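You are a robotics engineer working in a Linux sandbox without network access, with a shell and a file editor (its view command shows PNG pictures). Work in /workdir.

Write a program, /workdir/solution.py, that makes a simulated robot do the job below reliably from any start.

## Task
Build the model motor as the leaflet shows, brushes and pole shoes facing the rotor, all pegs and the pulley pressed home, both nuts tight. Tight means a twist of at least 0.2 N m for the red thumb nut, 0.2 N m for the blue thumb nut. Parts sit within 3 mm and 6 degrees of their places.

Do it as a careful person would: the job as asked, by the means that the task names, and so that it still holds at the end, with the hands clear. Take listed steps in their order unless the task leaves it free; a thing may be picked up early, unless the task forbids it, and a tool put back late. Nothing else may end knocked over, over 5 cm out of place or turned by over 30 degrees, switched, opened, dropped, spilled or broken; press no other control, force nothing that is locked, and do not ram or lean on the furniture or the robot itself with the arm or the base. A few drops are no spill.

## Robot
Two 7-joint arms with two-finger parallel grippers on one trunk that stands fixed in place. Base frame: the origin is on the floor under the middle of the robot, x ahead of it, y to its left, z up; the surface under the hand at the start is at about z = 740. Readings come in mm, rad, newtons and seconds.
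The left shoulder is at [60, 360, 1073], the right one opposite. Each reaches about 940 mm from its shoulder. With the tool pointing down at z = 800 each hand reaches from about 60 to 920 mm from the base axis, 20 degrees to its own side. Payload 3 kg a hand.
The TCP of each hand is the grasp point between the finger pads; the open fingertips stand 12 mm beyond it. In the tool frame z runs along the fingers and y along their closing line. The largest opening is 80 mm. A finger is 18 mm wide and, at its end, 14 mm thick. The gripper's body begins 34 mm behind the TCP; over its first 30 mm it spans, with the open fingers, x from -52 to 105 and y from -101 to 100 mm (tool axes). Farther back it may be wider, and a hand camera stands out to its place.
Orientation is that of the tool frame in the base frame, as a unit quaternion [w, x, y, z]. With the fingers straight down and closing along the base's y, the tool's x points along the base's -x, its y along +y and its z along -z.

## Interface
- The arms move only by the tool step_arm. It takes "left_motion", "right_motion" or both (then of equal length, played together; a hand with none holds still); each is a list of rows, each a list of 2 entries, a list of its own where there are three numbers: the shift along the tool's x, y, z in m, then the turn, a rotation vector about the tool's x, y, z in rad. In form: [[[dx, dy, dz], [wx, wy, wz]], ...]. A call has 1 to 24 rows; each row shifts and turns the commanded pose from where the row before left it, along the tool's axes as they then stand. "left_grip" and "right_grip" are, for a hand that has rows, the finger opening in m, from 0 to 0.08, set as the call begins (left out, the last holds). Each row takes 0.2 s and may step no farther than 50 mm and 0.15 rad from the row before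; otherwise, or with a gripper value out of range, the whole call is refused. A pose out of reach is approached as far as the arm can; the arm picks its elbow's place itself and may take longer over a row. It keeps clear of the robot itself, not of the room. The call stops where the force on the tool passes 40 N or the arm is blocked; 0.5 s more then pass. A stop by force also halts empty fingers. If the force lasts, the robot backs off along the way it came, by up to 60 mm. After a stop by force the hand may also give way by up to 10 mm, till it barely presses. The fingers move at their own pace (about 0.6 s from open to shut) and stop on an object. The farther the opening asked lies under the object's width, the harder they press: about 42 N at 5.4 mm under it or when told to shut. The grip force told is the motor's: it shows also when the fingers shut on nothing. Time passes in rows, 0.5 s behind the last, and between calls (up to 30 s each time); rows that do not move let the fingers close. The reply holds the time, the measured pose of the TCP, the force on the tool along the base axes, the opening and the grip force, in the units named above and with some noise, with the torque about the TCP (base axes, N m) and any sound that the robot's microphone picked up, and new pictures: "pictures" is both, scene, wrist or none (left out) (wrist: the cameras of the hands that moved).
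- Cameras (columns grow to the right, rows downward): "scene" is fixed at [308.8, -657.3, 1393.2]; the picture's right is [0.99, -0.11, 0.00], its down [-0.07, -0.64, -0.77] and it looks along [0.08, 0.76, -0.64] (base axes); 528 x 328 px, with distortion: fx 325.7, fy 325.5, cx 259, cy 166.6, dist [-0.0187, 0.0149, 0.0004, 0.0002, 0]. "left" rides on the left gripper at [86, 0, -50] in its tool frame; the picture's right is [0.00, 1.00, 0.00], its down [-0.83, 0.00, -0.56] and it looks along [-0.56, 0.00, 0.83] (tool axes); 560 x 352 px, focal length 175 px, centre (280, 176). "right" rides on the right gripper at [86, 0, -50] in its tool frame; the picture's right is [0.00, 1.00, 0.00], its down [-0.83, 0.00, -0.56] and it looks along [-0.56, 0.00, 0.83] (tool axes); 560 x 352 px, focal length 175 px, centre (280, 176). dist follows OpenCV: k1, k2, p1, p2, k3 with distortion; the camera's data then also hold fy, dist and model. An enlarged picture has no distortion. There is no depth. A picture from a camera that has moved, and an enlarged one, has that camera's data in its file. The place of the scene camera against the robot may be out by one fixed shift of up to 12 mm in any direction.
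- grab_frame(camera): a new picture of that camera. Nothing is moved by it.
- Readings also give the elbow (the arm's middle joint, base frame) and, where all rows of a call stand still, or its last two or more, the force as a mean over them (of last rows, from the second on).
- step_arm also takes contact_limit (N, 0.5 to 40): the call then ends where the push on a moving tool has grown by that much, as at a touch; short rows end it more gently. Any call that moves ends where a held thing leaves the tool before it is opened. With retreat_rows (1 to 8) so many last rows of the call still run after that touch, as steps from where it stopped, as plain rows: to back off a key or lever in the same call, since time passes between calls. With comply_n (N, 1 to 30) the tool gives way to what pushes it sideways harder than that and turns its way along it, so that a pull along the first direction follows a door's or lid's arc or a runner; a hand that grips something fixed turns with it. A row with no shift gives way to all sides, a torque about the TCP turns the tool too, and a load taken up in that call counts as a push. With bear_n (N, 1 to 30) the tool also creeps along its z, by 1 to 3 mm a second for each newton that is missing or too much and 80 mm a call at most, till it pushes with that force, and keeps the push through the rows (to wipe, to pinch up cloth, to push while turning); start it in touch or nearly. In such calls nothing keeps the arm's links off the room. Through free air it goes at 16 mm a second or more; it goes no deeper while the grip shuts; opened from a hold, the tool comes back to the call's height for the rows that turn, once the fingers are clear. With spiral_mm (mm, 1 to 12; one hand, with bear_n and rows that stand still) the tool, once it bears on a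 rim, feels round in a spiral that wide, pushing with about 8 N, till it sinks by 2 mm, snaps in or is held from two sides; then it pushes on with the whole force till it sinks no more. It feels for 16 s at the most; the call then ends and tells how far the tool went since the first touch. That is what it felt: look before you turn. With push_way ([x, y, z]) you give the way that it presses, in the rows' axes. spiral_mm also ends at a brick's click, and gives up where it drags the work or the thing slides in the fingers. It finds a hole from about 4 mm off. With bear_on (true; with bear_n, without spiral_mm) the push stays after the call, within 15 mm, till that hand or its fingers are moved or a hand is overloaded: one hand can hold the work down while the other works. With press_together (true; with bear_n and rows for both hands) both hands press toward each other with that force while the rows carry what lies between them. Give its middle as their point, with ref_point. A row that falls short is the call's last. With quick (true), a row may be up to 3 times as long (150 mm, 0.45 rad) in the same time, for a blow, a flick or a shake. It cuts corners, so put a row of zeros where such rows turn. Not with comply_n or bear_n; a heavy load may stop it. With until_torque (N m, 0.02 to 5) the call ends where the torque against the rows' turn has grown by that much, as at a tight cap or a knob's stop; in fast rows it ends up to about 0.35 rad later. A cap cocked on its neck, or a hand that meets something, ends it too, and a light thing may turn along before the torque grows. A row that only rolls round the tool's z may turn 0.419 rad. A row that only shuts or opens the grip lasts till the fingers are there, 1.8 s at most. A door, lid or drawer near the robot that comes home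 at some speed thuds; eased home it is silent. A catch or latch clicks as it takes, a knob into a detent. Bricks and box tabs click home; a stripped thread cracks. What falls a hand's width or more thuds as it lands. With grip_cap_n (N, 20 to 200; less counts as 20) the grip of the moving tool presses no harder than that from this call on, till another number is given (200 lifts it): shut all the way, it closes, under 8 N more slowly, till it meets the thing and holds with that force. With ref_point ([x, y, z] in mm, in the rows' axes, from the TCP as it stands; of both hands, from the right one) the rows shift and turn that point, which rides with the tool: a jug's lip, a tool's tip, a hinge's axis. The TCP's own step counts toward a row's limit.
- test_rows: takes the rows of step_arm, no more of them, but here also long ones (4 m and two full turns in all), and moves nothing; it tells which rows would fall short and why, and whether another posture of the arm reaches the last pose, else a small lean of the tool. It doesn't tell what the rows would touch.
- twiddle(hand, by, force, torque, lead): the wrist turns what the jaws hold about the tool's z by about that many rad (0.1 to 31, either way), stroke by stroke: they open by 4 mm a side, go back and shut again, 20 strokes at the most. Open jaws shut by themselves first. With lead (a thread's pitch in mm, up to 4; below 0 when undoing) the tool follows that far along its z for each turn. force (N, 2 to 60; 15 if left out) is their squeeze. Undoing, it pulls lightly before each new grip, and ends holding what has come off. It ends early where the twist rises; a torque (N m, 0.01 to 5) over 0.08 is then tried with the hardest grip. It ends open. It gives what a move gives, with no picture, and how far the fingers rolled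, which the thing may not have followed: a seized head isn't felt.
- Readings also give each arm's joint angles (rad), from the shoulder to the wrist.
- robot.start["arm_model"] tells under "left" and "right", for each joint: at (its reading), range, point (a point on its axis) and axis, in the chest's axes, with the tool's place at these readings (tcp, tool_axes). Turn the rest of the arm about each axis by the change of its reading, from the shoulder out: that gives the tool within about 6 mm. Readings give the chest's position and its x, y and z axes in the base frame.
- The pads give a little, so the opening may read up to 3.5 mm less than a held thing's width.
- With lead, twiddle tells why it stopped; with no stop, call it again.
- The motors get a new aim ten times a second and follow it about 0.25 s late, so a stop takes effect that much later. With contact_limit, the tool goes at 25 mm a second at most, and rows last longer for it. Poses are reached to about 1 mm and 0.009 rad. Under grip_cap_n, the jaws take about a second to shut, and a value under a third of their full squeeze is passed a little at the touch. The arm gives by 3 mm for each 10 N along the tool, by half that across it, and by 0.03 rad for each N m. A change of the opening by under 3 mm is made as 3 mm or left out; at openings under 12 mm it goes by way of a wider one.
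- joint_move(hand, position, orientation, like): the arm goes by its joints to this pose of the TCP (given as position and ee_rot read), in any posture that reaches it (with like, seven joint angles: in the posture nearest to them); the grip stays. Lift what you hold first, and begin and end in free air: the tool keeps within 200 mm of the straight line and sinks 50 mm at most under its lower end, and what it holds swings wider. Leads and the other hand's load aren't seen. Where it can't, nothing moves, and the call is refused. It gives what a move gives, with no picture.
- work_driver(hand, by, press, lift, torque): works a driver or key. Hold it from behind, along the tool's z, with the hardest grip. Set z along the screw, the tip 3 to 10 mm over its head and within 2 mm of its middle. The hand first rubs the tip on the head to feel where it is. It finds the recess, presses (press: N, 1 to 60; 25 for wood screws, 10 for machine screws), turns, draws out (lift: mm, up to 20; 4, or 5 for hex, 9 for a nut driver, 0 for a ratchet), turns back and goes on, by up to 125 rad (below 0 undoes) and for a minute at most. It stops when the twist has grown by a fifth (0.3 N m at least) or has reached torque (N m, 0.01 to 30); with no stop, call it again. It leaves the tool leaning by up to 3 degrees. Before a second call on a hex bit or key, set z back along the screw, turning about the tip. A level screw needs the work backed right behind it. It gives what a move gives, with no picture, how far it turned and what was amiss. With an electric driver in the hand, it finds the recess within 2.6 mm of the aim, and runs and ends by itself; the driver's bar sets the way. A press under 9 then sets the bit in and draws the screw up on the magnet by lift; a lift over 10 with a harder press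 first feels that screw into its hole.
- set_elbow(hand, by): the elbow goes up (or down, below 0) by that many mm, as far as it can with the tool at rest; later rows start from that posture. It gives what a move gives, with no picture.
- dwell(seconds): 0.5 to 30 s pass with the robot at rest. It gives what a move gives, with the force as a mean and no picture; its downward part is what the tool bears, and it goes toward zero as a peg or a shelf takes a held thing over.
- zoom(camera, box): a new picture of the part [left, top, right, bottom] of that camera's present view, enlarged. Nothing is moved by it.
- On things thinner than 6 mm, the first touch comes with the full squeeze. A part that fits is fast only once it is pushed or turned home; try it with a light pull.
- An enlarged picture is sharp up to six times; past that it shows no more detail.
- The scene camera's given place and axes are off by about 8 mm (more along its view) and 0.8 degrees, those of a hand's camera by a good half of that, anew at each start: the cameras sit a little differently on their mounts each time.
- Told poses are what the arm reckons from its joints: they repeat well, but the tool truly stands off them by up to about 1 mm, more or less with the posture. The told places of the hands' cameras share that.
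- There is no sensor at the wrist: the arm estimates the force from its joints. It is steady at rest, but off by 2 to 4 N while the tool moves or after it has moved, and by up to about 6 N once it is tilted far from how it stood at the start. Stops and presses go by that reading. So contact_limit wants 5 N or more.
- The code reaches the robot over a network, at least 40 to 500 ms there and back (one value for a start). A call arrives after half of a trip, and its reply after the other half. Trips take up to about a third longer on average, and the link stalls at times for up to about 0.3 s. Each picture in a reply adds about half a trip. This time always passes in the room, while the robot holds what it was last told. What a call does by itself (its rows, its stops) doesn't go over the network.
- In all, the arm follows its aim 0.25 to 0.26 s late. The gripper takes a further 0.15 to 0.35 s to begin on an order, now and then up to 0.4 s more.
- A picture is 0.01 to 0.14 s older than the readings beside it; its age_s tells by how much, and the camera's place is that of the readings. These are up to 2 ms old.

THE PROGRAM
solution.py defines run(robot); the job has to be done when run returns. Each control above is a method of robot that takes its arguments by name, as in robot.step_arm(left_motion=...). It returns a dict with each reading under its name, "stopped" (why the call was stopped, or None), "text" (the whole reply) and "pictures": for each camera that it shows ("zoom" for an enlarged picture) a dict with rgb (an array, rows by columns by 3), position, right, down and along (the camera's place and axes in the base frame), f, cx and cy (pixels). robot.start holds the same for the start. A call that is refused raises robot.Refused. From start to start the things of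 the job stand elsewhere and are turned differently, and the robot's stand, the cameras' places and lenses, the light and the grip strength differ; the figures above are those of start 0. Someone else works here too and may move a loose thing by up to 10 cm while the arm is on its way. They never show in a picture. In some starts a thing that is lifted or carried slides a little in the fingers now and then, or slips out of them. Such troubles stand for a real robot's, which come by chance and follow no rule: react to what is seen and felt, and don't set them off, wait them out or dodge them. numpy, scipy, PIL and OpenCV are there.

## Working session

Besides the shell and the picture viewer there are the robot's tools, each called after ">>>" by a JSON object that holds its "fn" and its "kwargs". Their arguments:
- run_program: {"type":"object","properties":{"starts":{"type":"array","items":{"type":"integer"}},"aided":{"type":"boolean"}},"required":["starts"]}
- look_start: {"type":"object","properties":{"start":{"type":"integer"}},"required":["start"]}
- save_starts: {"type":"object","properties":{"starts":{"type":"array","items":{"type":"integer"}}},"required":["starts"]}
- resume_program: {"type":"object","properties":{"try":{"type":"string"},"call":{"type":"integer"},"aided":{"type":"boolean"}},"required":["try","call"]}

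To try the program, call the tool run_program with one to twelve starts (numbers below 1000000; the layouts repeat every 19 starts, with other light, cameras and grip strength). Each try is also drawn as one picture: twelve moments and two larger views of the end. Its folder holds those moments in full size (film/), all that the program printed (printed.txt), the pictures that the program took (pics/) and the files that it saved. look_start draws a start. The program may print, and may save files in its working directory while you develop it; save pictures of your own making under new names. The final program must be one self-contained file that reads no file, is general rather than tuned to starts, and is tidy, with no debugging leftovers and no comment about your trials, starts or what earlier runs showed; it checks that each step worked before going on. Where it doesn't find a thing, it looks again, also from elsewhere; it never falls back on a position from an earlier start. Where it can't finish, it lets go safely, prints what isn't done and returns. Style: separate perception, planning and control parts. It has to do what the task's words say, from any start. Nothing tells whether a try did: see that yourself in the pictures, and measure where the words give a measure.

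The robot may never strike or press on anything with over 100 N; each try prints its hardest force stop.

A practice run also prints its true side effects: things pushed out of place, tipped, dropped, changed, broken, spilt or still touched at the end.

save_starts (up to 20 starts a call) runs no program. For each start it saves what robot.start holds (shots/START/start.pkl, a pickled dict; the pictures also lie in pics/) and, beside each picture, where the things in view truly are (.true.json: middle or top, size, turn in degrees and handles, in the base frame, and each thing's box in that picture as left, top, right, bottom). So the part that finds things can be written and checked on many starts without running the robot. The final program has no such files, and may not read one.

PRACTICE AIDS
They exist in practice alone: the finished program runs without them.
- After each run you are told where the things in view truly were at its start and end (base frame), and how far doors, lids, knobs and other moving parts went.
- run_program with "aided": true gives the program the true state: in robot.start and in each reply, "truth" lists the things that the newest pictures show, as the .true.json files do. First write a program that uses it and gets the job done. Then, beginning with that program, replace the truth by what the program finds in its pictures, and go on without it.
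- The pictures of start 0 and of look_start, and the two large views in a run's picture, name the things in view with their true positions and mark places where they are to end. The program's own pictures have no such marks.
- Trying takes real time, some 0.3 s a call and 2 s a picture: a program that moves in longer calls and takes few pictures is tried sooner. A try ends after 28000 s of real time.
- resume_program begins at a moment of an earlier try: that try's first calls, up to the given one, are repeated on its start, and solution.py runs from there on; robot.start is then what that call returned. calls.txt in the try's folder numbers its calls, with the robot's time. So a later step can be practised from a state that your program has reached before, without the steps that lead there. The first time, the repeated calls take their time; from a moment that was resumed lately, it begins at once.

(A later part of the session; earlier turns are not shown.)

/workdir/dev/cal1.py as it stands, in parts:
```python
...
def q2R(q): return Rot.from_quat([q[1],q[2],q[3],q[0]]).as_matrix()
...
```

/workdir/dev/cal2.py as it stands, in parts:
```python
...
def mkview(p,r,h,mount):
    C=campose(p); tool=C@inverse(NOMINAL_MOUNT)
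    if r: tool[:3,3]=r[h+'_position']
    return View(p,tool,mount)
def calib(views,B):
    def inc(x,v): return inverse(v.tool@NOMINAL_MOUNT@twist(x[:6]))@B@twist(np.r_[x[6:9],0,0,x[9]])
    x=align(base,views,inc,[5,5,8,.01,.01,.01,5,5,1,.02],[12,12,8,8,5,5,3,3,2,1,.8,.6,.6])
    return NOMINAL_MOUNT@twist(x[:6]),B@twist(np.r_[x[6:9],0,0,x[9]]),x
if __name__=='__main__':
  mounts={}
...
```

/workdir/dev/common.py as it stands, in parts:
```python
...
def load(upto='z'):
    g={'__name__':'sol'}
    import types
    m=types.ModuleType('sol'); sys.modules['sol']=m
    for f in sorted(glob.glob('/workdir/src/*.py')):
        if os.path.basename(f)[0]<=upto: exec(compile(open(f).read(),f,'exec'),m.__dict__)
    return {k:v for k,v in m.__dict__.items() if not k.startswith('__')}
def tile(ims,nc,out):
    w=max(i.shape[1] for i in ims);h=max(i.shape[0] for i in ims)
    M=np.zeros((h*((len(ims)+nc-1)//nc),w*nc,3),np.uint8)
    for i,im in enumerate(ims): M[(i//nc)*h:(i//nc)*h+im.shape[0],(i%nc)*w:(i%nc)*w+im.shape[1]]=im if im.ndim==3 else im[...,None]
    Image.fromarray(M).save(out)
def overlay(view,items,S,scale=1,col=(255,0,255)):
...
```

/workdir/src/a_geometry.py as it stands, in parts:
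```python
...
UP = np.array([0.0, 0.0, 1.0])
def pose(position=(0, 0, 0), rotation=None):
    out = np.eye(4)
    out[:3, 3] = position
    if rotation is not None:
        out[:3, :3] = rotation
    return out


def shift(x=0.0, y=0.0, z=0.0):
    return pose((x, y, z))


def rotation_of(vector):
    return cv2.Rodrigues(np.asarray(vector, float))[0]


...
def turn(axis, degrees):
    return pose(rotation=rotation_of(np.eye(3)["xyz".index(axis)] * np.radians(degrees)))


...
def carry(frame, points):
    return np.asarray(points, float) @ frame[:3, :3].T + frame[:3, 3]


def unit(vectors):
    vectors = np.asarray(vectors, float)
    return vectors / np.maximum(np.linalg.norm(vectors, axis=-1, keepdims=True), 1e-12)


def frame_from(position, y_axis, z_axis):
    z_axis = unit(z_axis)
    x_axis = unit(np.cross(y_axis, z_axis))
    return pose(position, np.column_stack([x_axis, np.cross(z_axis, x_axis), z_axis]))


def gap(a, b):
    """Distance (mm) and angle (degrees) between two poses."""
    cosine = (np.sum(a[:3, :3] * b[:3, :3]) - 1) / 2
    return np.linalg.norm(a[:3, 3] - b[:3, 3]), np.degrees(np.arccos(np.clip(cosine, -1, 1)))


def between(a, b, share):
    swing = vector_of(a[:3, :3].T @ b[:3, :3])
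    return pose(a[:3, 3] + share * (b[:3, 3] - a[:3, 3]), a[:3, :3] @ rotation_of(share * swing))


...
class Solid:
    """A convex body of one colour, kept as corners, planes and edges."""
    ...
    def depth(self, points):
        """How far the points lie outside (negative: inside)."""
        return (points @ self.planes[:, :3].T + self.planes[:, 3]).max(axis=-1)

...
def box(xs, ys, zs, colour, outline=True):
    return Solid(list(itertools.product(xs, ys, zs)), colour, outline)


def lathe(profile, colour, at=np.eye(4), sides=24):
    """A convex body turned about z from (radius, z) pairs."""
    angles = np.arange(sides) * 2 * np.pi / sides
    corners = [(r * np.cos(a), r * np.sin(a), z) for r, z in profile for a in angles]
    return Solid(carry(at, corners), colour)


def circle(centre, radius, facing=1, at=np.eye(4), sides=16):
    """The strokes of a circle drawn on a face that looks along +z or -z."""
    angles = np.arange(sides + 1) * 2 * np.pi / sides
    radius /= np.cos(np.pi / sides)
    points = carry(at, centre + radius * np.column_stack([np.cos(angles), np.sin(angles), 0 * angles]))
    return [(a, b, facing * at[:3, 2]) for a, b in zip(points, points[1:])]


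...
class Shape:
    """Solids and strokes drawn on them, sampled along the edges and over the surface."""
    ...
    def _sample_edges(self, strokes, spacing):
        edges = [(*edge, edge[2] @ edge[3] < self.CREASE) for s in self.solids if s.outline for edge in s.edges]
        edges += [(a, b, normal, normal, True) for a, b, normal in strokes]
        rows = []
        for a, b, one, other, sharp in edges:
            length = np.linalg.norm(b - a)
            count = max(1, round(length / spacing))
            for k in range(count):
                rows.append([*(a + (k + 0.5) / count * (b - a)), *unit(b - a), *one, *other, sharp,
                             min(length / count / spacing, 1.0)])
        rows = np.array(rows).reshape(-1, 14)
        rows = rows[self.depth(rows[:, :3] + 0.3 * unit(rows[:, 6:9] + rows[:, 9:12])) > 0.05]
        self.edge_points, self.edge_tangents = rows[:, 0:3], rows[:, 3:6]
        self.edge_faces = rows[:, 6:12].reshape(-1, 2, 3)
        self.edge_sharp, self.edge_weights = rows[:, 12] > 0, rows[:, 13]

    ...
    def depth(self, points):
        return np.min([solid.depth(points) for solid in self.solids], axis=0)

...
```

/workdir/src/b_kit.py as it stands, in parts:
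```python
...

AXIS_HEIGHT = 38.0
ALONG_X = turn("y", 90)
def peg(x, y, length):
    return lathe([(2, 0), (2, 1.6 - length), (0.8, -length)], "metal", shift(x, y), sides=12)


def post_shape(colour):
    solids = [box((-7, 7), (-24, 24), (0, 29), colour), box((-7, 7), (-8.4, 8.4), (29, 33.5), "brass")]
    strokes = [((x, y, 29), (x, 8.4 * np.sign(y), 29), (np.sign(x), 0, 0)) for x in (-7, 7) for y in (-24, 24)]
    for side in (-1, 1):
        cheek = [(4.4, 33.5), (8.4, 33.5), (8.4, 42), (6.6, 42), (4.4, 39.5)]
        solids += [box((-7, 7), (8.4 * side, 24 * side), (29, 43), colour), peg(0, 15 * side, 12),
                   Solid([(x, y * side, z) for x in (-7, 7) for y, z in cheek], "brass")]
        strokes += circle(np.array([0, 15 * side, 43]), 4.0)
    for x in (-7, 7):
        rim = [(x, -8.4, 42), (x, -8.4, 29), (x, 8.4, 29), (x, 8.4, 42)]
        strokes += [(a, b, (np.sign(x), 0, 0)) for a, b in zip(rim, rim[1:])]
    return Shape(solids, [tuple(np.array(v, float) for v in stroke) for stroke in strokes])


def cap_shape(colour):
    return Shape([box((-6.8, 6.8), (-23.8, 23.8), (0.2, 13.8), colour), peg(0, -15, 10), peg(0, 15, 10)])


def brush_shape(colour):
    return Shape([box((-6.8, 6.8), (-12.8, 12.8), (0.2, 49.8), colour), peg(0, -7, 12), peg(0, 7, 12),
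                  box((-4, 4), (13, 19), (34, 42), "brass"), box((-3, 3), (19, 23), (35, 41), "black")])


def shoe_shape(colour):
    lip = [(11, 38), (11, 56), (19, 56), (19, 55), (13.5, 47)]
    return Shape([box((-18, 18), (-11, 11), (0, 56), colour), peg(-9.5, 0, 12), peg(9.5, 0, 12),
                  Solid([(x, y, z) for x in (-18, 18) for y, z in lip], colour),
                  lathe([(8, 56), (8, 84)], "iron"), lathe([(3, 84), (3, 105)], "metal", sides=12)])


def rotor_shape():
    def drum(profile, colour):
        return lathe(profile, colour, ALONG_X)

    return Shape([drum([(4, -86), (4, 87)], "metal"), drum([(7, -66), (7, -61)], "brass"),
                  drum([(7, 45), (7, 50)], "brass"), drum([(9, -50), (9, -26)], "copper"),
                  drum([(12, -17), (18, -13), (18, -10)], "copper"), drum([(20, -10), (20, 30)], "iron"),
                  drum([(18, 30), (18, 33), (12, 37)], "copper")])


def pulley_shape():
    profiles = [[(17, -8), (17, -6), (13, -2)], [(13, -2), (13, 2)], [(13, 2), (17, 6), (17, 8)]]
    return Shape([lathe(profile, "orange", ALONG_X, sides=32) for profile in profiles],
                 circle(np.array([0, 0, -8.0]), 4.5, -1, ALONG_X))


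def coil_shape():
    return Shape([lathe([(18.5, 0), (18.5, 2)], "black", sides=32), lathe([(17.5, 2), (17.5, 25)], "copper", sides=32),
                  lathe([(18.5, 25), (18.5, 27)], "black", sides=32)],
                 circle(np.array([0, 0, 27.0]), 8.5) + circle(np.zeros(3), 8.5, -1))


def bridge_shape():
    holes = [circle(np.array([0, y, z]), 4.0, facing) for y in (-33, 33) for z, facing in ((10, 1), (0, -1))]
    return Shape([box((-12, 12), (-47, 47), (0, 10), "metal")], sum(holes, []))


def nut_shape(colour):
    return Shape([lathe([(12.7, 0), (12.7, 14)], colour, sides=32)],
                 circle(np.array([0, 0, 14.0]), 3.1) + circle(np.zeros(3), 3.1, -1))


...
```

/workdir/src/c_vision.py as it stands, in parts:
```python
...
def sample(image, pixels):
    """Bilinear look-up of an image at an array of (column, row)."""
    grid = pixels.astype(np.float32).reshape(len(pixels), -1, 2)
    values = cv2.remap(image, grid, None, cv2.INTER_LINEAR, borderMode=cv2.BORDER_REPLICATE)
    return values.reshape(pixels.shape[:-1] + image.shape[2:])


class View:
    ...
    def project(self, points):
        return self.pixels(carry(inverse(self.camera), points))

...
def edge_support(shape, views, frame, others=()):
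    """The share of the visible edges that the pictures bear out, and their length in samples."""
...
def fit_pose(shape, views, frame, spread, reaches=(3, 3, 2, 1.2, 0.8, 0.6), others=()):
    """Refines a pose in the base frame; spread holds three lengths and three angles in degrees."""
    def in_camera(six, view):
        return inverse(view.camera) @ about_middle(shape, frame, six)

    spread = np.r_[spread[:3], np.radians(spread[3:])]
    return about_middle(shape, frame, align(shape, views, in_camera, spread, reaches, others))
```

View /workdir/tmp/a.png

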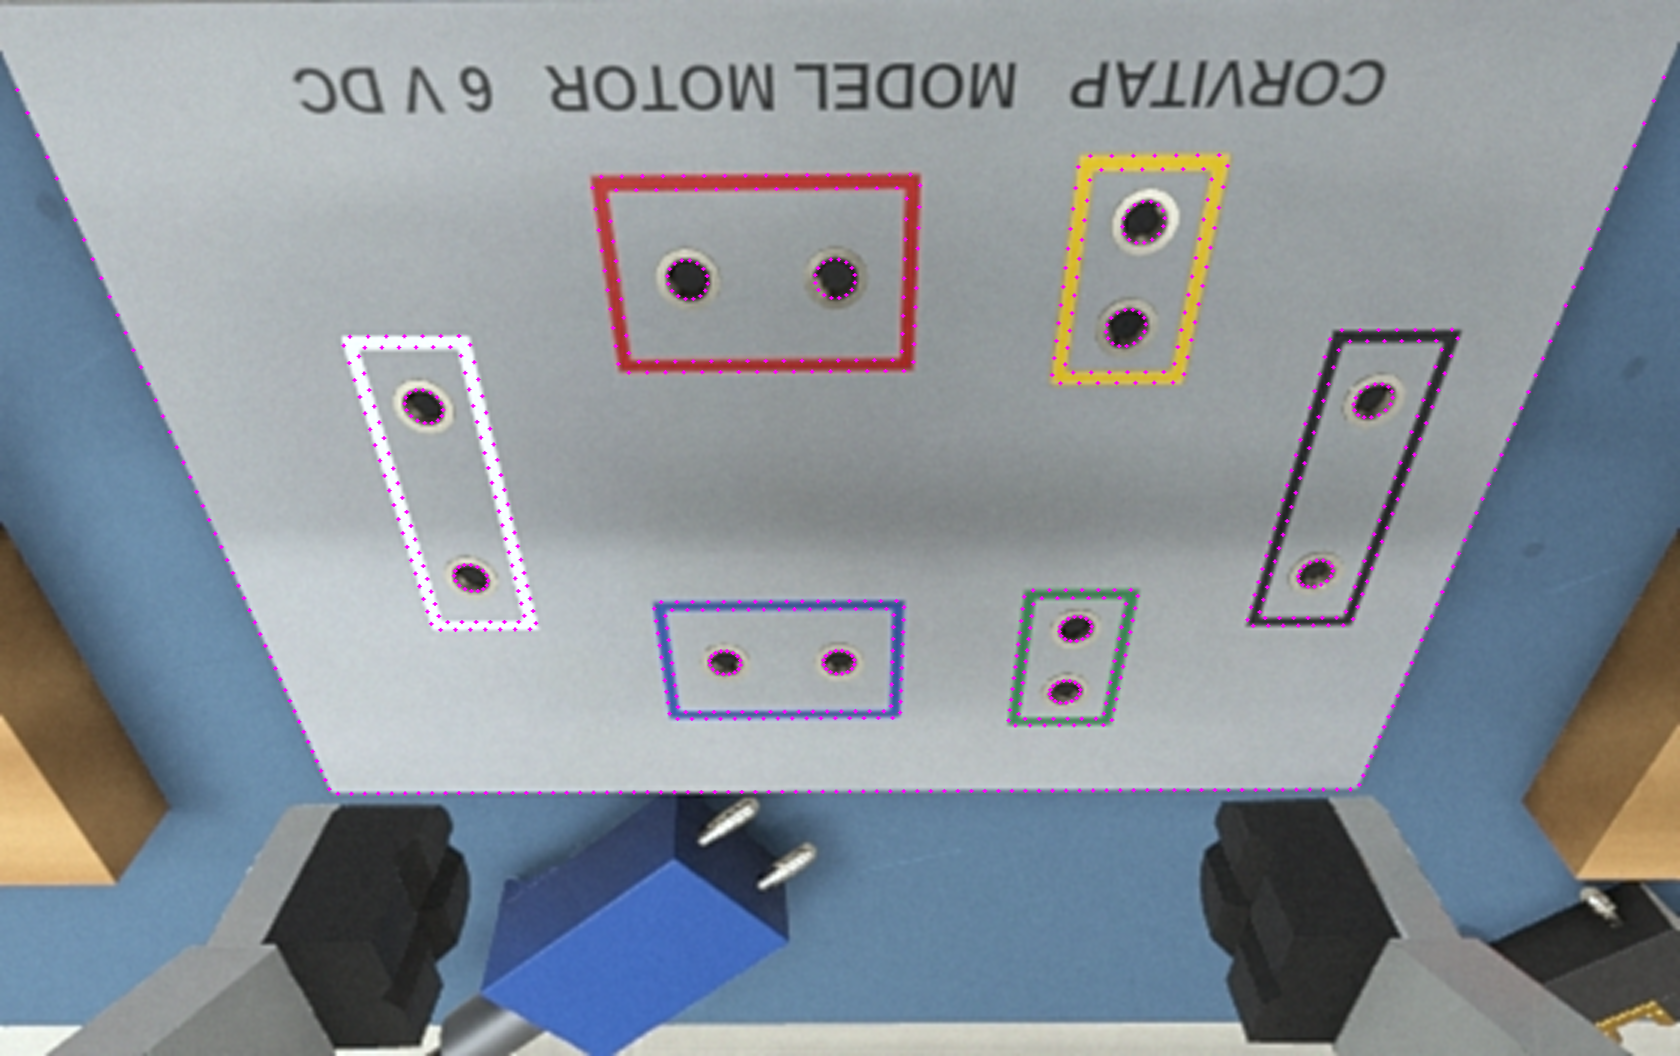

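```bash
cd /workdir/dev; cat > dims.py <<'E'
from common import *
S=load('c');globals().update(S)
from cal2 import mkview,calib
if not os.path.exists('/workdir/tmp/m0.pkl'):
    d=pickle.load(open(f'/workdir/runs/008_start0/cal.pkl','rb'))
    pickle.dump({h:calib([mkview(p,None,h,NOMINAL_MOUNT) for hh,p,r in d if hh==h],shift(500,50,762)@turn('z',-90))[0] for h in('left','right')},open('/workdir/tmp/m0.pkl','wb'))
M=pickle.load(open('/workdir/tmp/m0.pkl','rb'))
P={'bpost':((372,328,747),15,post_shape('black'),'left',[turn('y',90)]),'wpost':((344,-222,747),105,post_shape('white'),'right',[turn('y',90)]),
'bcap':((308,90,747),36,cap_shape('black'),'left',[turn('y',90)]),'wcap':((416,-135,747),-151,cap_shape('white'),'right',[turn('y',90)]),
'pulley':((450,-249,762),-173,pulley_shape(),'right',[np.eye(4)]),'yellow':((475,409,747),35,brush_shape('yellow'),'left',[turn('y',90),turn('y',-90)]),'green':((302,-34,747),-156,brush_shape('green'),'right',[turn('y',90),turn('y',-90)]),
'red':((639,-42,755),118,shoe_shape('red'),'right',[turn('x',90)]),'blue':((600,28,753),161,shoe_shape('blue'),'right',[turn('x',-82)]),'rnut':((347,161,747),0,nut_shape('red'),'left',[np.eye(4)]),'coil':((411,184,753),0,coil_shape(),'left',[np.eye(4)]),'bridge':((667,113,745),-175,bridge_shape(),'left',[np.eye(4)])}
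def get(n):
    c,yaw,sh,h,ls=P[n]
    vs=[mkview(pickle.load(open(f'/workdir/runs/005_start0/{n}_{k}.pkl','rb')),None,h,M[h]) for k in range(4)]
    best=None
    for L in ls:
        for dy in (0,90,180,270):
            F=shift(*c)@turn('z',yaw+dy)@L@pose(-sh.middle)
            F=fit_pose(sh,vs,F,[3,3,3,3,3,3]); s=edge_support(sh,vs,F)[0]
            if best is None or s>best[0]: best=(s,F,dy)
    s,F,dy=best
    print(n,round(s,2),dy,carry(F,sh.middle),'zmin',carry(F,sh.corners)[:,2].min().round(2),'zmax',carry(F,sh.corners)[:,2].max().round(2),F[2,:3])
    return sh,vs,F
def plane_view(v,F,origin,ax,ay,xs,ys,res):
    X,Y=np.meshgrid(np.arange(*xs,res),np.arange(ys[1],ys[0],-res))
    pts=np.array(origin)+X[...,None]*np.array(ax)+Y[...,None]*np.array(ay)
    return sample(v.rgb,v.project(carry(F,pts)))
if __name__=='__main__':
    ims=[]
    for a in sys.argv[1:]:
        n,ks=a.split(':'); sh,vs,F=get(n)
        ims+=[overlay(vs[int(k)],[(sh,F)],S,2)[:,160:960] for k in ks]
    tile(ims,2,'/workdir/tmp/a.png')
E
python3 dims.py bpost: bcap: wpost:03 wcap:0 green: yellow:0 
```

```text
bpost 0.73 180 [371.75 327.93 746.89] zmin 739.38 zmax 754.27 [-1.   -0.01 -0.01]
bcap 0.78 180 [308.21  89.82 747.28] zmin 739.74 zmax 754.64 [-1.   -0.02 -0.02]
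wpost 0.77 180 [ 345.14 -222.49  746.53] zmin 739.22 zmax 753.74 [-1.   -0.   -0.01]
wcap 0.74 180 [ 416.46 -136.05  746.33] zmin 739.27 zmax 753.81 [-1.    0.01  0.04]
green 0.12 0 [303.15 -33.32 746.31] zmin 739.26 zmax 753.45 [ 1.   -0.02 -0.  ]
yellow 0.77 270 [474.55 409.14 747.  ] zmin 739.93 zmax 753.94 [ 1.    0.01 -0.  ]
```

View /workdir/tmp/a.png

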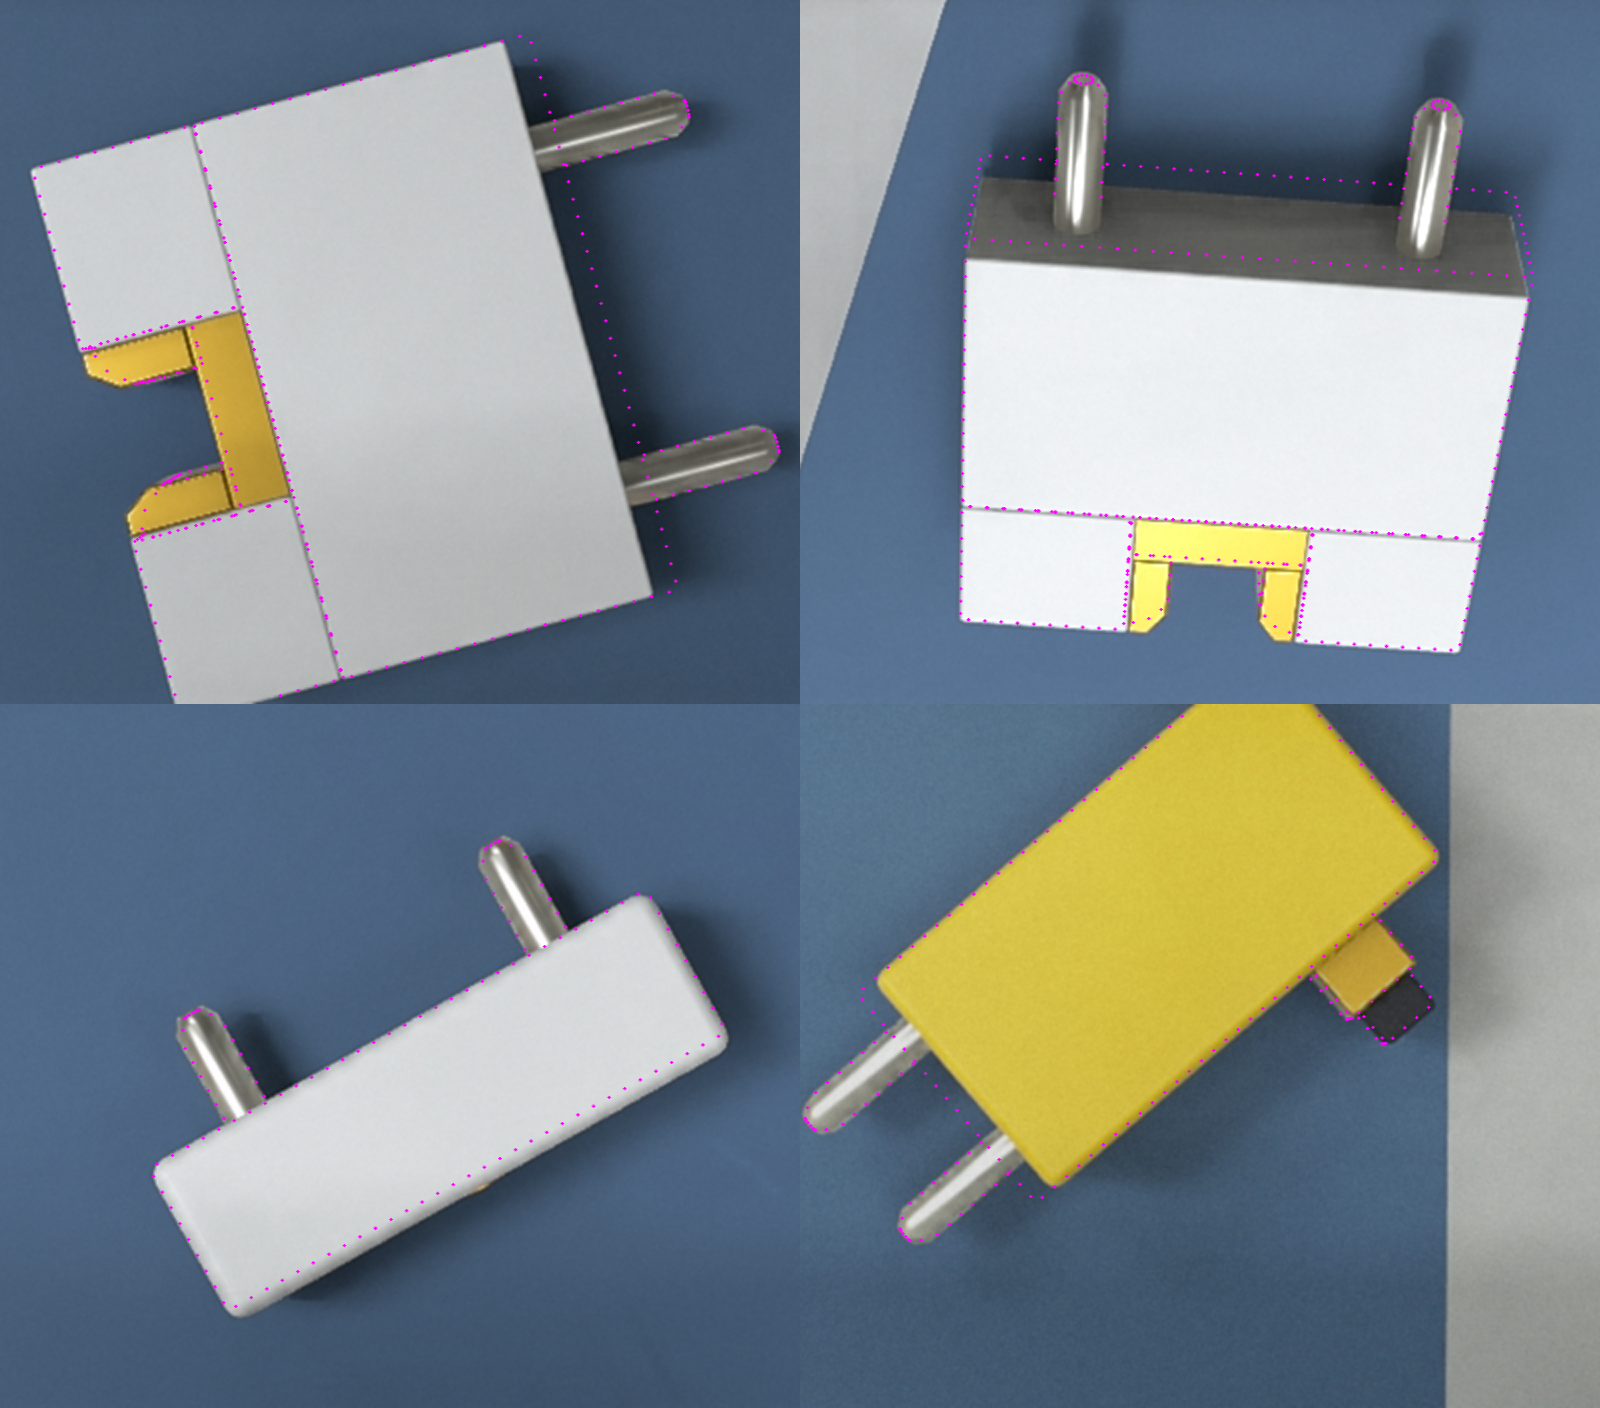

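```bash
cd /workdir/src; python3 - <<'E'
import re
s=open('b_kit.py').read()
a=s.index('def post_shape'); b=s.index('def rotor_shape')
s=s[:a]+'''def post_shape(colour):
    solids = [box((-7, 7), (-24, 24), (0, 27), colour), box((-7, 7), (-8.3, 8.3), (27, 31.3), "brass")]
    strokes = [(np.array([x, y, 27.0]), np.array([x, 8.3 * np.sign(y), 27]), unit([x, 0, 0]))
               for x in (-7, 7) for y in (-24, 24)]
    cheek = [(4.5, 31.3), (8.3, 31.3), (8.3, 41), (6.6, 41), (4.5, 38.4)]
    for side in (-1, 1):
        solids += [box((-7, 7), (8.3 * side, 24 * side), (27, 41), colour), peg(0, 15 * side, 14),
                   Solid([(x, y * side, z) for x in (-7, 7) for y, z in cheek], "brass")]
        strokes += circle(np.array([0, 15 * side, 41]), 4.0)
    return Shape(solids, strokes)


def cap_shape(colour):
    return Shape([box((-6.7, 6.7), (-23.7, 23.7), (0.3, 14.7), colour), peg(0, -15, 10), peg(0, 15, 10)])


def brush_shape(colour):
    return Shape([box((-6.75, 6.75), (-12.75, 12.75), (0.25, 47.75), colour), peg(0, -7, 14), peg(0, 7, 14),
                  box((-4, 4), (13, 19), (32, 40), "brass"), box((-3, 3), (19, 23.3), (33, 39), "black")])


def shoe_shape(colour):
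    lip = [(11, 38), (11, 56), (19, 56), (19, 55), (13.5, 47)]
    return Shape([box((-18, 18), (-11, 11), (0, 56), colour), peg(-9.5, 0, 14), peg(9.5, 0, 14),
                  Solid([(x, y, z) for x in (-18, 18) for y, z in lip], colour),
                  lathe([(8, 56), (8, 84)], "iron"), lathe([(3, 84), (3, 103)], "metal", sides=12)])


'''+s[b:]
open('b_kit.py','w').write(s)
E
cd ../dev; sed -i 's/for dy in (0,90,180,270):/for dy in (0,90,180,270)+((-20,160) if n=="green" else ()):/' dims.py; python3 dims.py red:03 blue:0 pulley:03 coil:1 rnut:1 bridge:1
```

```text
red 0.76 0 [639.83 -42.38 754.7 ] zmin 739.69 zmax 769.69 [ 0.  1. -0.]
blue 0.65 180 [600.96  27.98 752.31] zmin 738.7 zmax 769.66 [-0.01 -0.99  0.14]
pulley 0.8 90 [ 450.23 -249.68  761.91] zmin 744.91 zmax 778.91 [ 0.   -0.01  1.  ]
coil 0.85 90 [410.78 184.67 753.59] zmin 740.04 zmax 767.15 [ 0. -0.  1.]
rnut 0.75 90 [346.82 161.12 747.19] zmin 739.56 zmax 754.82 [-0.01  0.05  1.  ]
bridge 0.77 180 [667.81 113.07 744.54] zmin 739.41 zmax 749.67 [ 0. -0.  1.]
```

View /workdir/tmp/a.png

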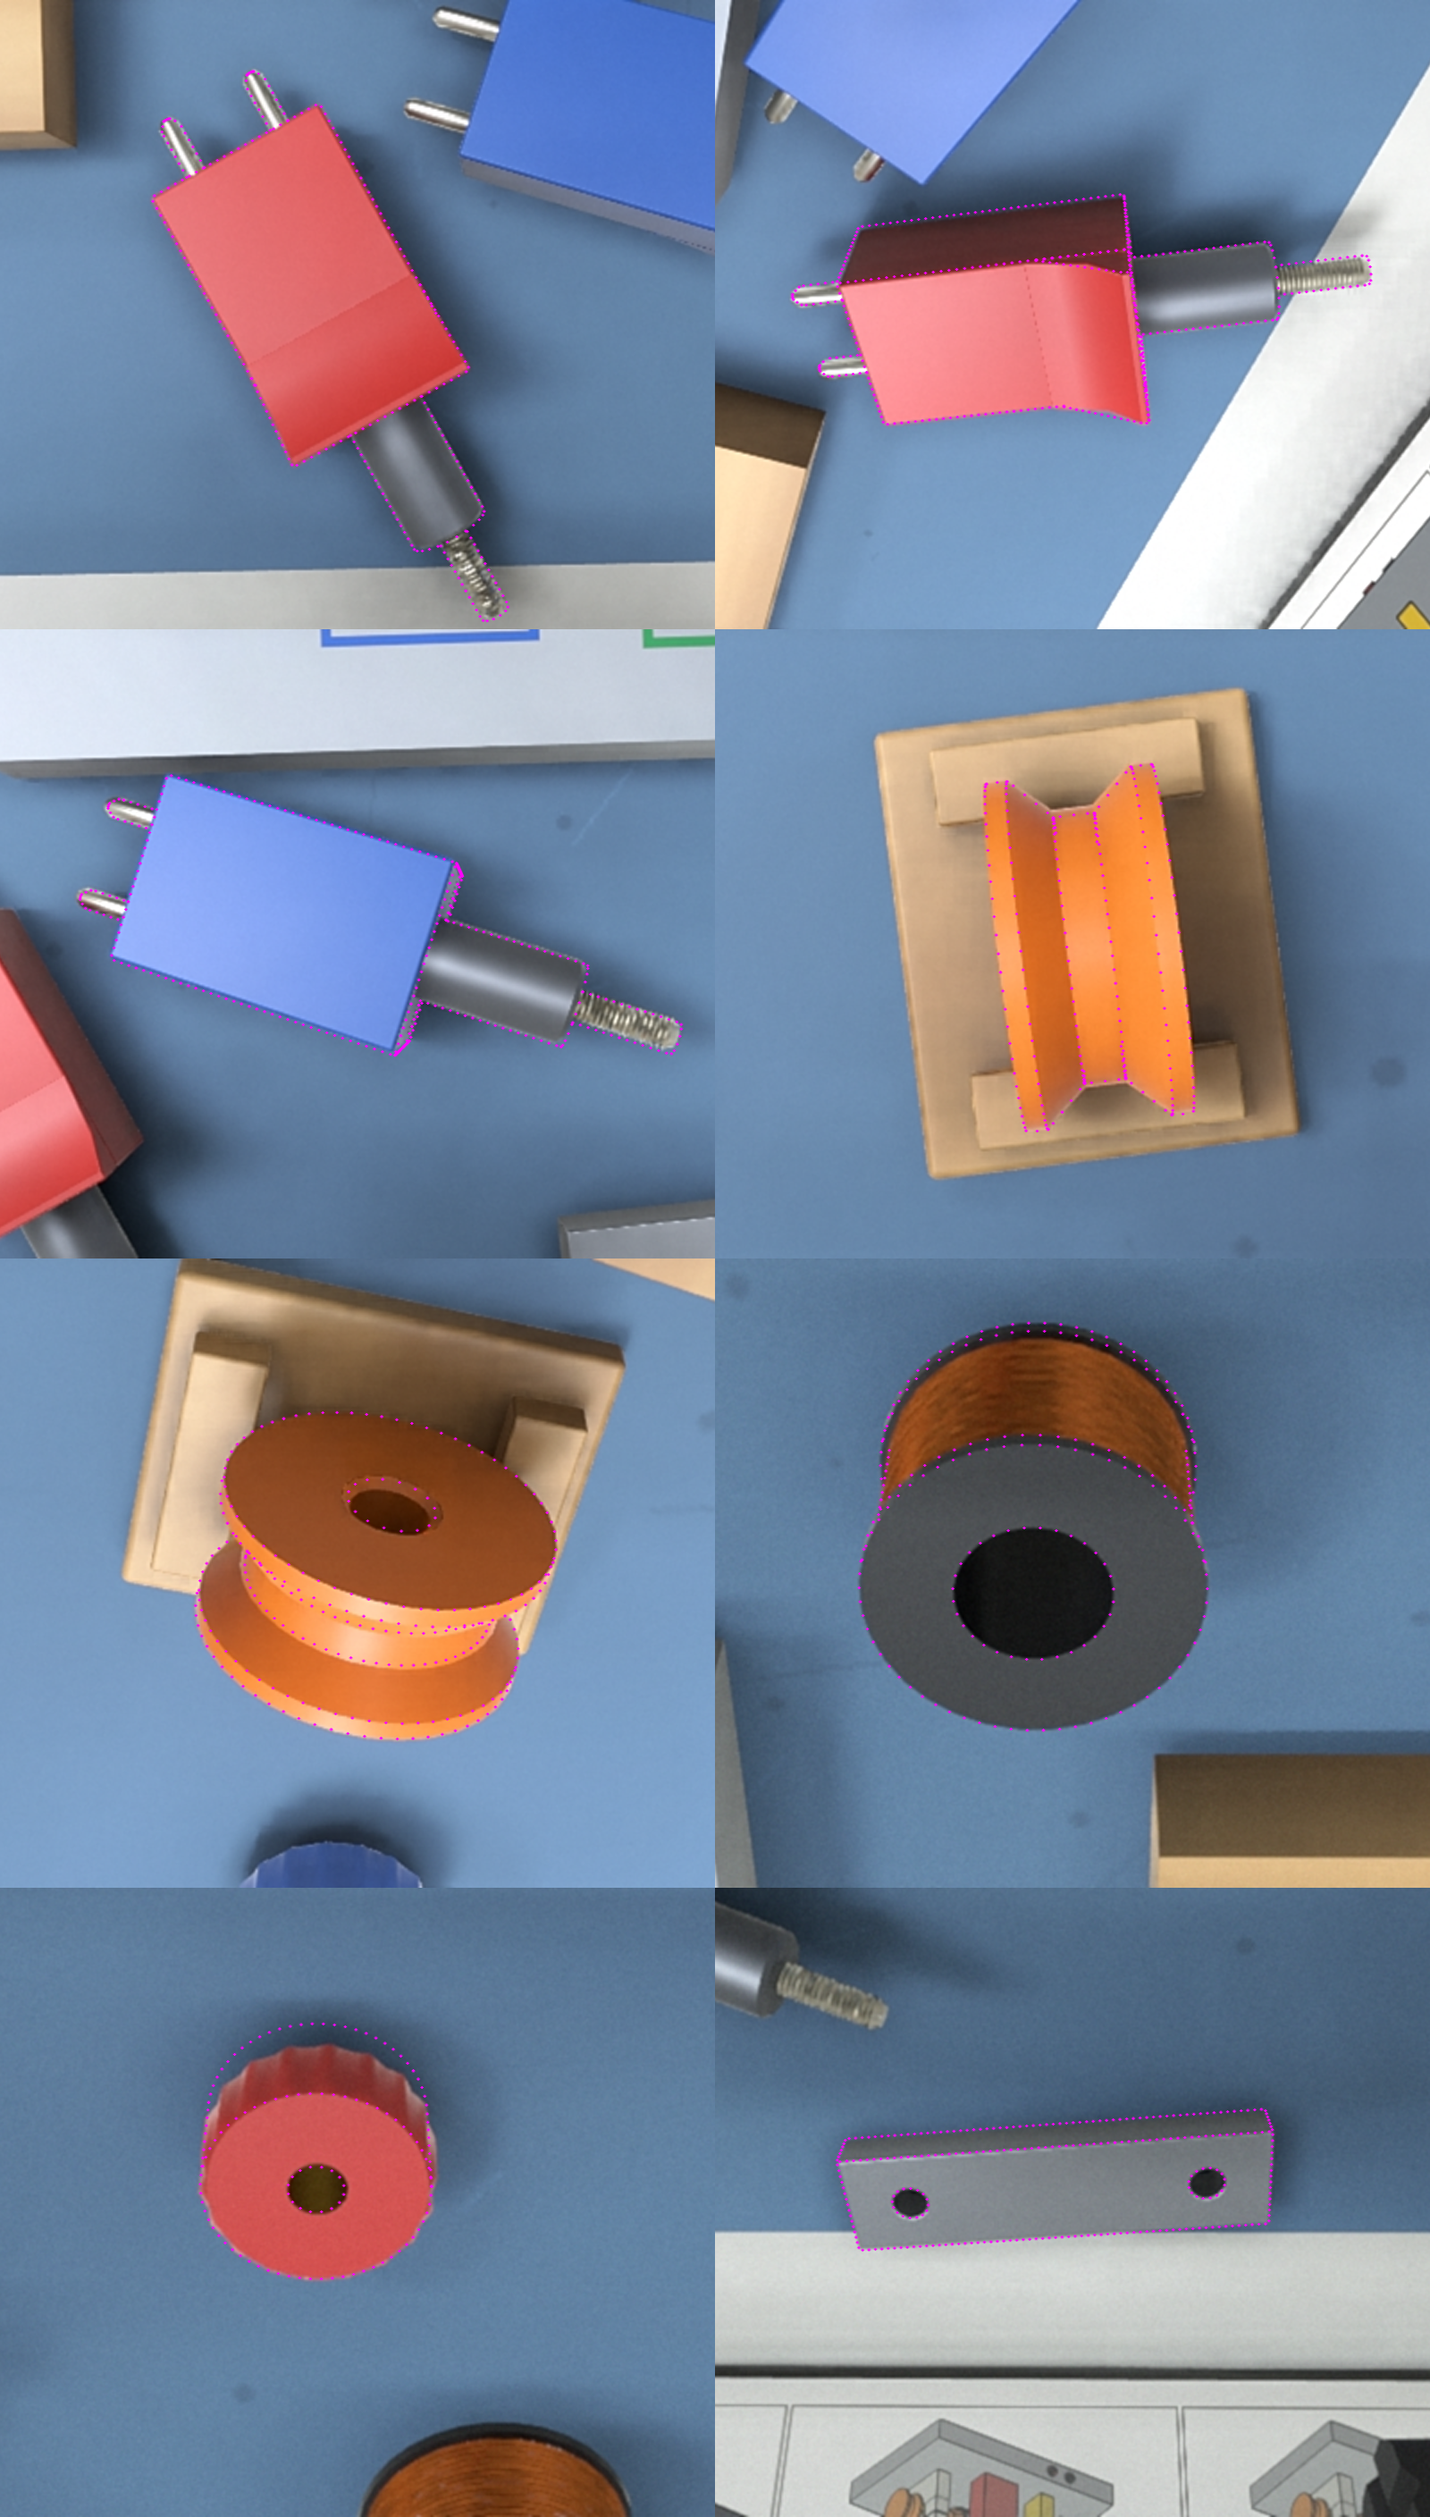

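```bash
cd /workdir/src; python3 - <<'E'
s=open('b_kit.py').read()
s=s.replace('AXIS_HEIGHT = 38.0','AXIS_HEIGHT = 35.5')
a=s.index('def shoe_shape'); b=s.index('def rotor_shape')
s=s[:a]+'''def shoe_shape(colour):
    lip = [[(11, 38), (11, 56), (13.5, 56), (13.5, 46)], [(13.5, 46), (13.5, 56), (19, 56), (19, 53.5)]]
    solids = [box((-18, 18), (-11, 11), (0, 56), colour), peg(-9.5, 0, 14), peg(9.5, 0, 14),
              lathe([(7.9, 56), (7.9, 82.5), (6.5, 84)], "iron"),
              lathe([(2.8, 84), (2.8, 102), (2, 103)], "metal", sides=12)]
    solids += [Solid([(x, y, z) for x in (-18, 18) for y, z in piece], colour, outline=False) for piece in lip]
    rim = [(11, 38), (13.5, 46), (19, 53.5), (19, 56), (11, 56)]
    strokes = [(np.array([x, *a]), np.array([x, *b]), unit([x, 0, 0])) for x in (-18, 18) for a, b in zip(rim, rim[1:])]
    strokes += [(np.array([-18, 19, 56.0]), np.array([18, 19, 56.0]), facing) for facing in (UP, unit([0, 1, -0.5]))]
    return Shape(solids, strokes, seamless=True)


'''+s[b:]
s=s.replace('4.5, -1, ALONG_X','5.1, -1, ALONG_X').replace('lathe([(17.5, 2), (17.5, 25)]','lathe([(17, 2), (17, 25)]').replace('z]), 4.0, facing','z]), 3.8, facing')
s=s.replace('''Shape([lathe([(12.7, 0), (12.7, 14)], colour, sides=32)],''','''Shape([lathe([(12.7, 4), (12.7, 14)], colour, sides=32), lathe([(7, 0), (7, 4)], colour, sides=16)],''')
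s=s.replace(", seamless=True","")
open('b_kit.py','w').write(s)
s=open('a_geometry.py').read()
s=s.replace('''        rows = rows[self.depth(rows[:, :3] + 0.3 * unit(rows[:, 6:9] + rows[:, 9:12])) > 0.05]
''','''        bare = [self.depth(rows[:, :3] + 0.3 * unit(rows[:, k:k + 3] + 0.3 * rows[:, j:j + 3])) > 0.02
                for k, j in ((6, 9), (9, 6))]
        rows = rows[bare[0] & bare[1]]
''')
open('a_geometry.py','w').write(s)
E
cat > e_kinematics.py <<'E'


# ======================================================================================
# Planning: the arms' reach, and the room that the hands need
# ======================================================================================

class Kinematics:
    """Forward and inverse kinematics of one arm in the base frame."""

    def __init__(self, model, chest):
        self.zero = np.array(model["at"])
        self.low, self.high = np.array(model["range"]).T
        self.points = carry(chest, model["point"])
        self.axes = unit(model["axis"]) @ chest[:3, :3].T
        self.tool = chest @ frame_from(model["tcp"], *model["tool_axes"][1:])
        self.cross = np.array([np.cross(np.eye(3), axis) for axis in self.axes])
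        self.cross_twice = self.cross @ self.cross

    def forward(self, joints):
        """The tool's pose, a point on each joint's axis, and the Jacobian (in m and rad)."""
        angles = (joints - self.zero)[:, None, None]
        turns = np.eye(3) + np.sin(angles) * self.cross + (1 - np.cos(angles)) * self.cross_twice
        rotation, offset = np.eye(3), np.zeros(3)
        points, axes = np.empty((7, 3)), np.empty((7, 3))
        for k in range(7):
            points[k], axes[k] = rotation @ self.points[k] + offset, rotation @ self.axes[k]
            rotation = rotation @ turns[k]
            offset = points[k] - rotation @ self.points[k]
        tool = pose(offset, rotation) @ self.tool
        return tool, points, np.vstack([np.cross(axes, tool[:3, 3] - points).T / 1000, axes.T])

    def strain(self, joints):
        """Grows as joints near their ends, the elbow swings out or the arm stretches."""
        room = np.minimum(joints - self.low, self.high - joints)
        near_end = np.maximum(np.array([0.7, 0.6, 0.7, 0.35, 0.7, 0.5, 0.6]) - room, 0)
        return 12 * np.sum(near_end ** 2) + 0.5 * joints[2] ** 2 + 4 * max(1.0 - joints[3], 0) ** 2

    def solve(self, target, seed, relax=False, rounds=40):
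        """Joints that reach the target from a seed, or None; relax also lets the elbow find its ease."""
        joints = np.array(seed, float)
        for count in range(rounds):
            tool, _, jacobian = self.forward(joints)
            swing = cv2.Rodrigues(target[:3, :3] @ tool[:3, :3].T)[0][:, 0]
            error = np.r_[(target[:3, 3] - tool[:3, 3]) / 1000, swing]
            step = jacobian.T @ np.linalg.solve(jacobian @ jacobian.T + 1e-4 * np.eye(6), error)
            slide = 0.0
            if relax and count < rounds - 6:
                free = np.linalg.svd(jacobian)[2][-1]
                before, here, after = (self.strain(joints + step + k * free) for k in (-0.1, 0, 0.1))
                slide = np.clip(0.05 * (before - after) / max(before - 2 * here + after, 0.01), -0.25, 0.25)
                step = step + slide * free
            if np.abs(error).max() < 3e-4 and abs(slide) < 0.02:
                return joints
            joints = np.clip(joints + step / max(np.abs(step).max() / 0.5, 1), self.low + 0.03, self.high - 0.03)
        return None

    def posture(self, target):
        """The most comfortable elbow-up posture for a pose, or None."""
        found = []
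        for roll, wrist in ((0.0, -0.8), (0.9, -0.8), (-0.9, -0.8)):
            reach = target[:3, 3] - 100 * target[:3, 2] - self.points[0]
            seed = np.array([np.arctan2(reach[1], reach[0]) * np.sign(self.axes[0, 2]), 0.1, 0, 2.1, roll, 0.9, wrist])
            tool = self.forward(seed)[0]
            swing = rotation_of(np.cross(target[:3, 2], tool[:3, 2])) @ target[:3, :3]
            about = np.arctan2(swing[:, 0] @ tool[:3, 1], swing[:, 0] @ tool[:3, 0])
            seed[6] += about * np.sign(self.axes[6] @ self.tool[:3, 2])
            joints = self.solve(target, np.clip(seed, self.low + 0.1, self.high - 0.1), relax=True)
            if joints is not None:
                found.append(joints)
                if self.strain(joints) < 0.5:
                    break
        return min(found, key=self.strain, default=None)
E
cd ../dev; cat > kin.py <<'E'
from common import *
S=load('e');globals().update(S)
from cal1 import q2R
s=pickle.load(open('/workdir/shots/6/start.pkl','rb'))
d=pickle.load(open('/workdir/runs/008_start6/cal.pkl','rb'))
for h in ('left','right'):
    K=Kinematics(s['arm_model'][h],pose(s['chest position']))
    prev=None
    for hh,p,r in d:
        if hh!=h: continue
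        q=np.array(r[h+'_joint angles']); T=pose(r[h+'_position'],q2R(r[h+'_ee_rot']))
        t=time.time(); qp=K.posture(T); t=time.time()-t
        qs=None
        if prev:
            qs=prev[0]
            for k in range(1,9): qs=K.solve(between(prev[1],T,k/8),qs) if qs is not None else None
        print(np.array(gap(K.forward(q)[0],T)),q,None if qs is None else (qs-q)[[0,2,4]],qp,round(t,3))
        prev=q,T
E
python3 kin.py
```

```text
[0.24 0.13] [0.51 1.22 0.29 0.59 0.09 1.82 0.68] None [0.56 1.21 0.13 0.58 0.22 1.83 0.64] 0.005
[1.26 0.14] [ 0.72  0.51  0.08  1.83 -0.05  0.81  0.83] [-0.11  0.12 -0.08] [0.79 0.51 0.   1.83 0.   0.81 0.8 ] 0.001
[0.26 0.09] [ 0.69  0.71  0.07  1.69 -0.06  0.75  0.78] [-0. -0.  0.] [0.75 0.7  0.   1.69 0.   0.74 0.74] 0.001
[0.31 0.06] [ 0.75  0.26  0.12  1.97 -0.04  0.92  0.89] [ 0. -0.  0.] [ 0.87  0.25  0.    1.97 -0.    0.92  0.86] 0.001
[0.32 0.09] [ 0.8   0.63 -0.03  1.72  0.02  0.79  1.55] [ 0. -0.  0.] [ 0.91  0.63 -0.15  1.72  0.13  0.8   1.49] 0.001
[0.68 0.15] [ 1.23  0.74 -0.54  1.66  0.46  0.87  2.07] None [ 1.65  1.17 -1.2   1.6   1.16  1.22  1.77] 0.006
[0.69 0.15] [ 1.1   0.48 -0.43  1.87  0.71  0.72  1.8 ] [ 0.01 -0.01  0.  ] [ 1.56  0.71 -0.99  1.82  1.11  0.96  1.62] 0.005
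[0.81 0.13] [ 1.13  0.93 -0.34  1.19 -0.    1.39  0.87] [-0.01  0.01 -0.01] [ 0.91  0.9  -0.    1.18 -0.26  1.41  0.99] 0.001
[0.58 0.09] [ 0.84  0.59 -0.1   1.79  0.07  0.76 -0.08] [ 0.01 -0.01  0.01] [ 0.75  0.59 -0.    1.79 -0.01  0.75 -0.03] 0.001
[0.44 0.12] [ 0.7   0.61  0.04  1.76 -0.02  0.78 -0.83] [-0.01  0.01 -0.01] [ 0.74  0.61  0.    1.76  0.01  0.78 -0.84] 0.001
[0.99 0.12] [ 0.86  0.67 -0.05  1.41 -0.21  1.33 -0.67] [ 0.01 -0.01  0.01] [ 0.82  0.67  0.    1.41 -0.25  1.33 -0.66] 0.001
[0.68 0.1 ] [0.67 0.44 0.05 2.09 0.79 0.44 0.01] [-0.01  0.01 -0.01] [0.68 0.44 0.03 2.09 0.8  0.44 0.  ] 0.001
[0.99 0.08] [ 1.49  0.51 -0.61  2.13  0.01  0.38  0.96] [ 0. -0.  0.] [ 0.88  0.42 -0.02  2.1  -0.59  0.46  1.38] 0.001
[0.46 0.11] [0.25 0.69 0.17 1.51 0.12 1.5  0.37] None [ 0.38  0.68 -0.    1.5   0.22  1.52  0.31] 0.001
[0.85 0.07] [ 0.37  0.21  0.15  2.32 -0.06  0.62  0.57] [ 0. -0. -0.] [ 0.52  0.2  -0.    2.32 -0.01  0.62  0.53] 0.001
[0.45 0.11] [ 0.36  0.44  0.12  2.17 -0.11  0.53  0.55] [ 0. -0. -0.] [ 0.48  0.44 -0.    2.17 -0.01  0.53  0.49] 0.001
[0.35 0.03] [ 0.38 -0.12  0.2   2.44  0.04  0.82  0.56] [ 0.01 -0.01 -0.  ] [ 0.58 -0.11  0.    2.44  0.01  0.82  0.58] 0.001
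[0.3  0.06] [ 0.3   0.32  0.17  2.26 -0.1   0.56 -0.24] [ 0. -0.  0.] [ 0.48  0.32  0.    2.26  0.01  0.56 -0.31] 0.001
[1.21 0.11] [ 0.15  0.35  0.3   2.22 -0.18  0.59 -0.99] [ 0. -0.  0.] [ 0.46  0.33  0.    2.23  0.    0.59 -1.11] 0.001
[0.41 0.07] [ 0.34  0.3   0.25  2.02 -0.42  1.07 -0.74] [ 0. -0.  0.] [ 0.57  0.29 -0.    2.03 -0.34  1.05 -0.8 ] 0.001
[0.74 0.12] [ 0.07  0.24  0.31  2.41  0.8   0.47 -0.34] [-0.  0.  0.] [ 0.37  0.23  0.01  2.4   0.9   0.52 -0.4 ] 0.001
[0.43 0.13] [ 0.62  0.34 -0.11  2.22  0.07  0.58  1.25] [-0.  0. -0.] [0.51 0.34 0.   2.22 0.   0.58 1.3 ] 0.001
[0.85 0.14] [ 0.66  0.35 -0.14  2.21  0.09  0.58  1.49] [ 0. -0. -0.] [ 0.67  0.35 -0.15  2.21  0.09  0.58  1.49] 0.001
[0.82 0.2 ] [ 0.45  0.23 -0.04  2.14  0.47  0.88  1.13] [ 0. -0.  0.] [0.4  0.23 0.01 2.14 0.46 0.88 1.14] 0.001
[0.78 0.12] [ 0.75  0.47 -0.08  1.96 -0.35  1.03  0.92] [-0.03  0.03 -0.02] [ 0.68  0.47 -0.    1.96 -0.39  1.05  0.94] 0.001
[0.61 0.03] [ 0.76  0.15 -0.26  2.57 -0.83  0.17  1.31] [ 0. -0.  0.] [ 0.52  0.15 -0.02  2.56 -0.91  0.2   1.37] 0.001
```

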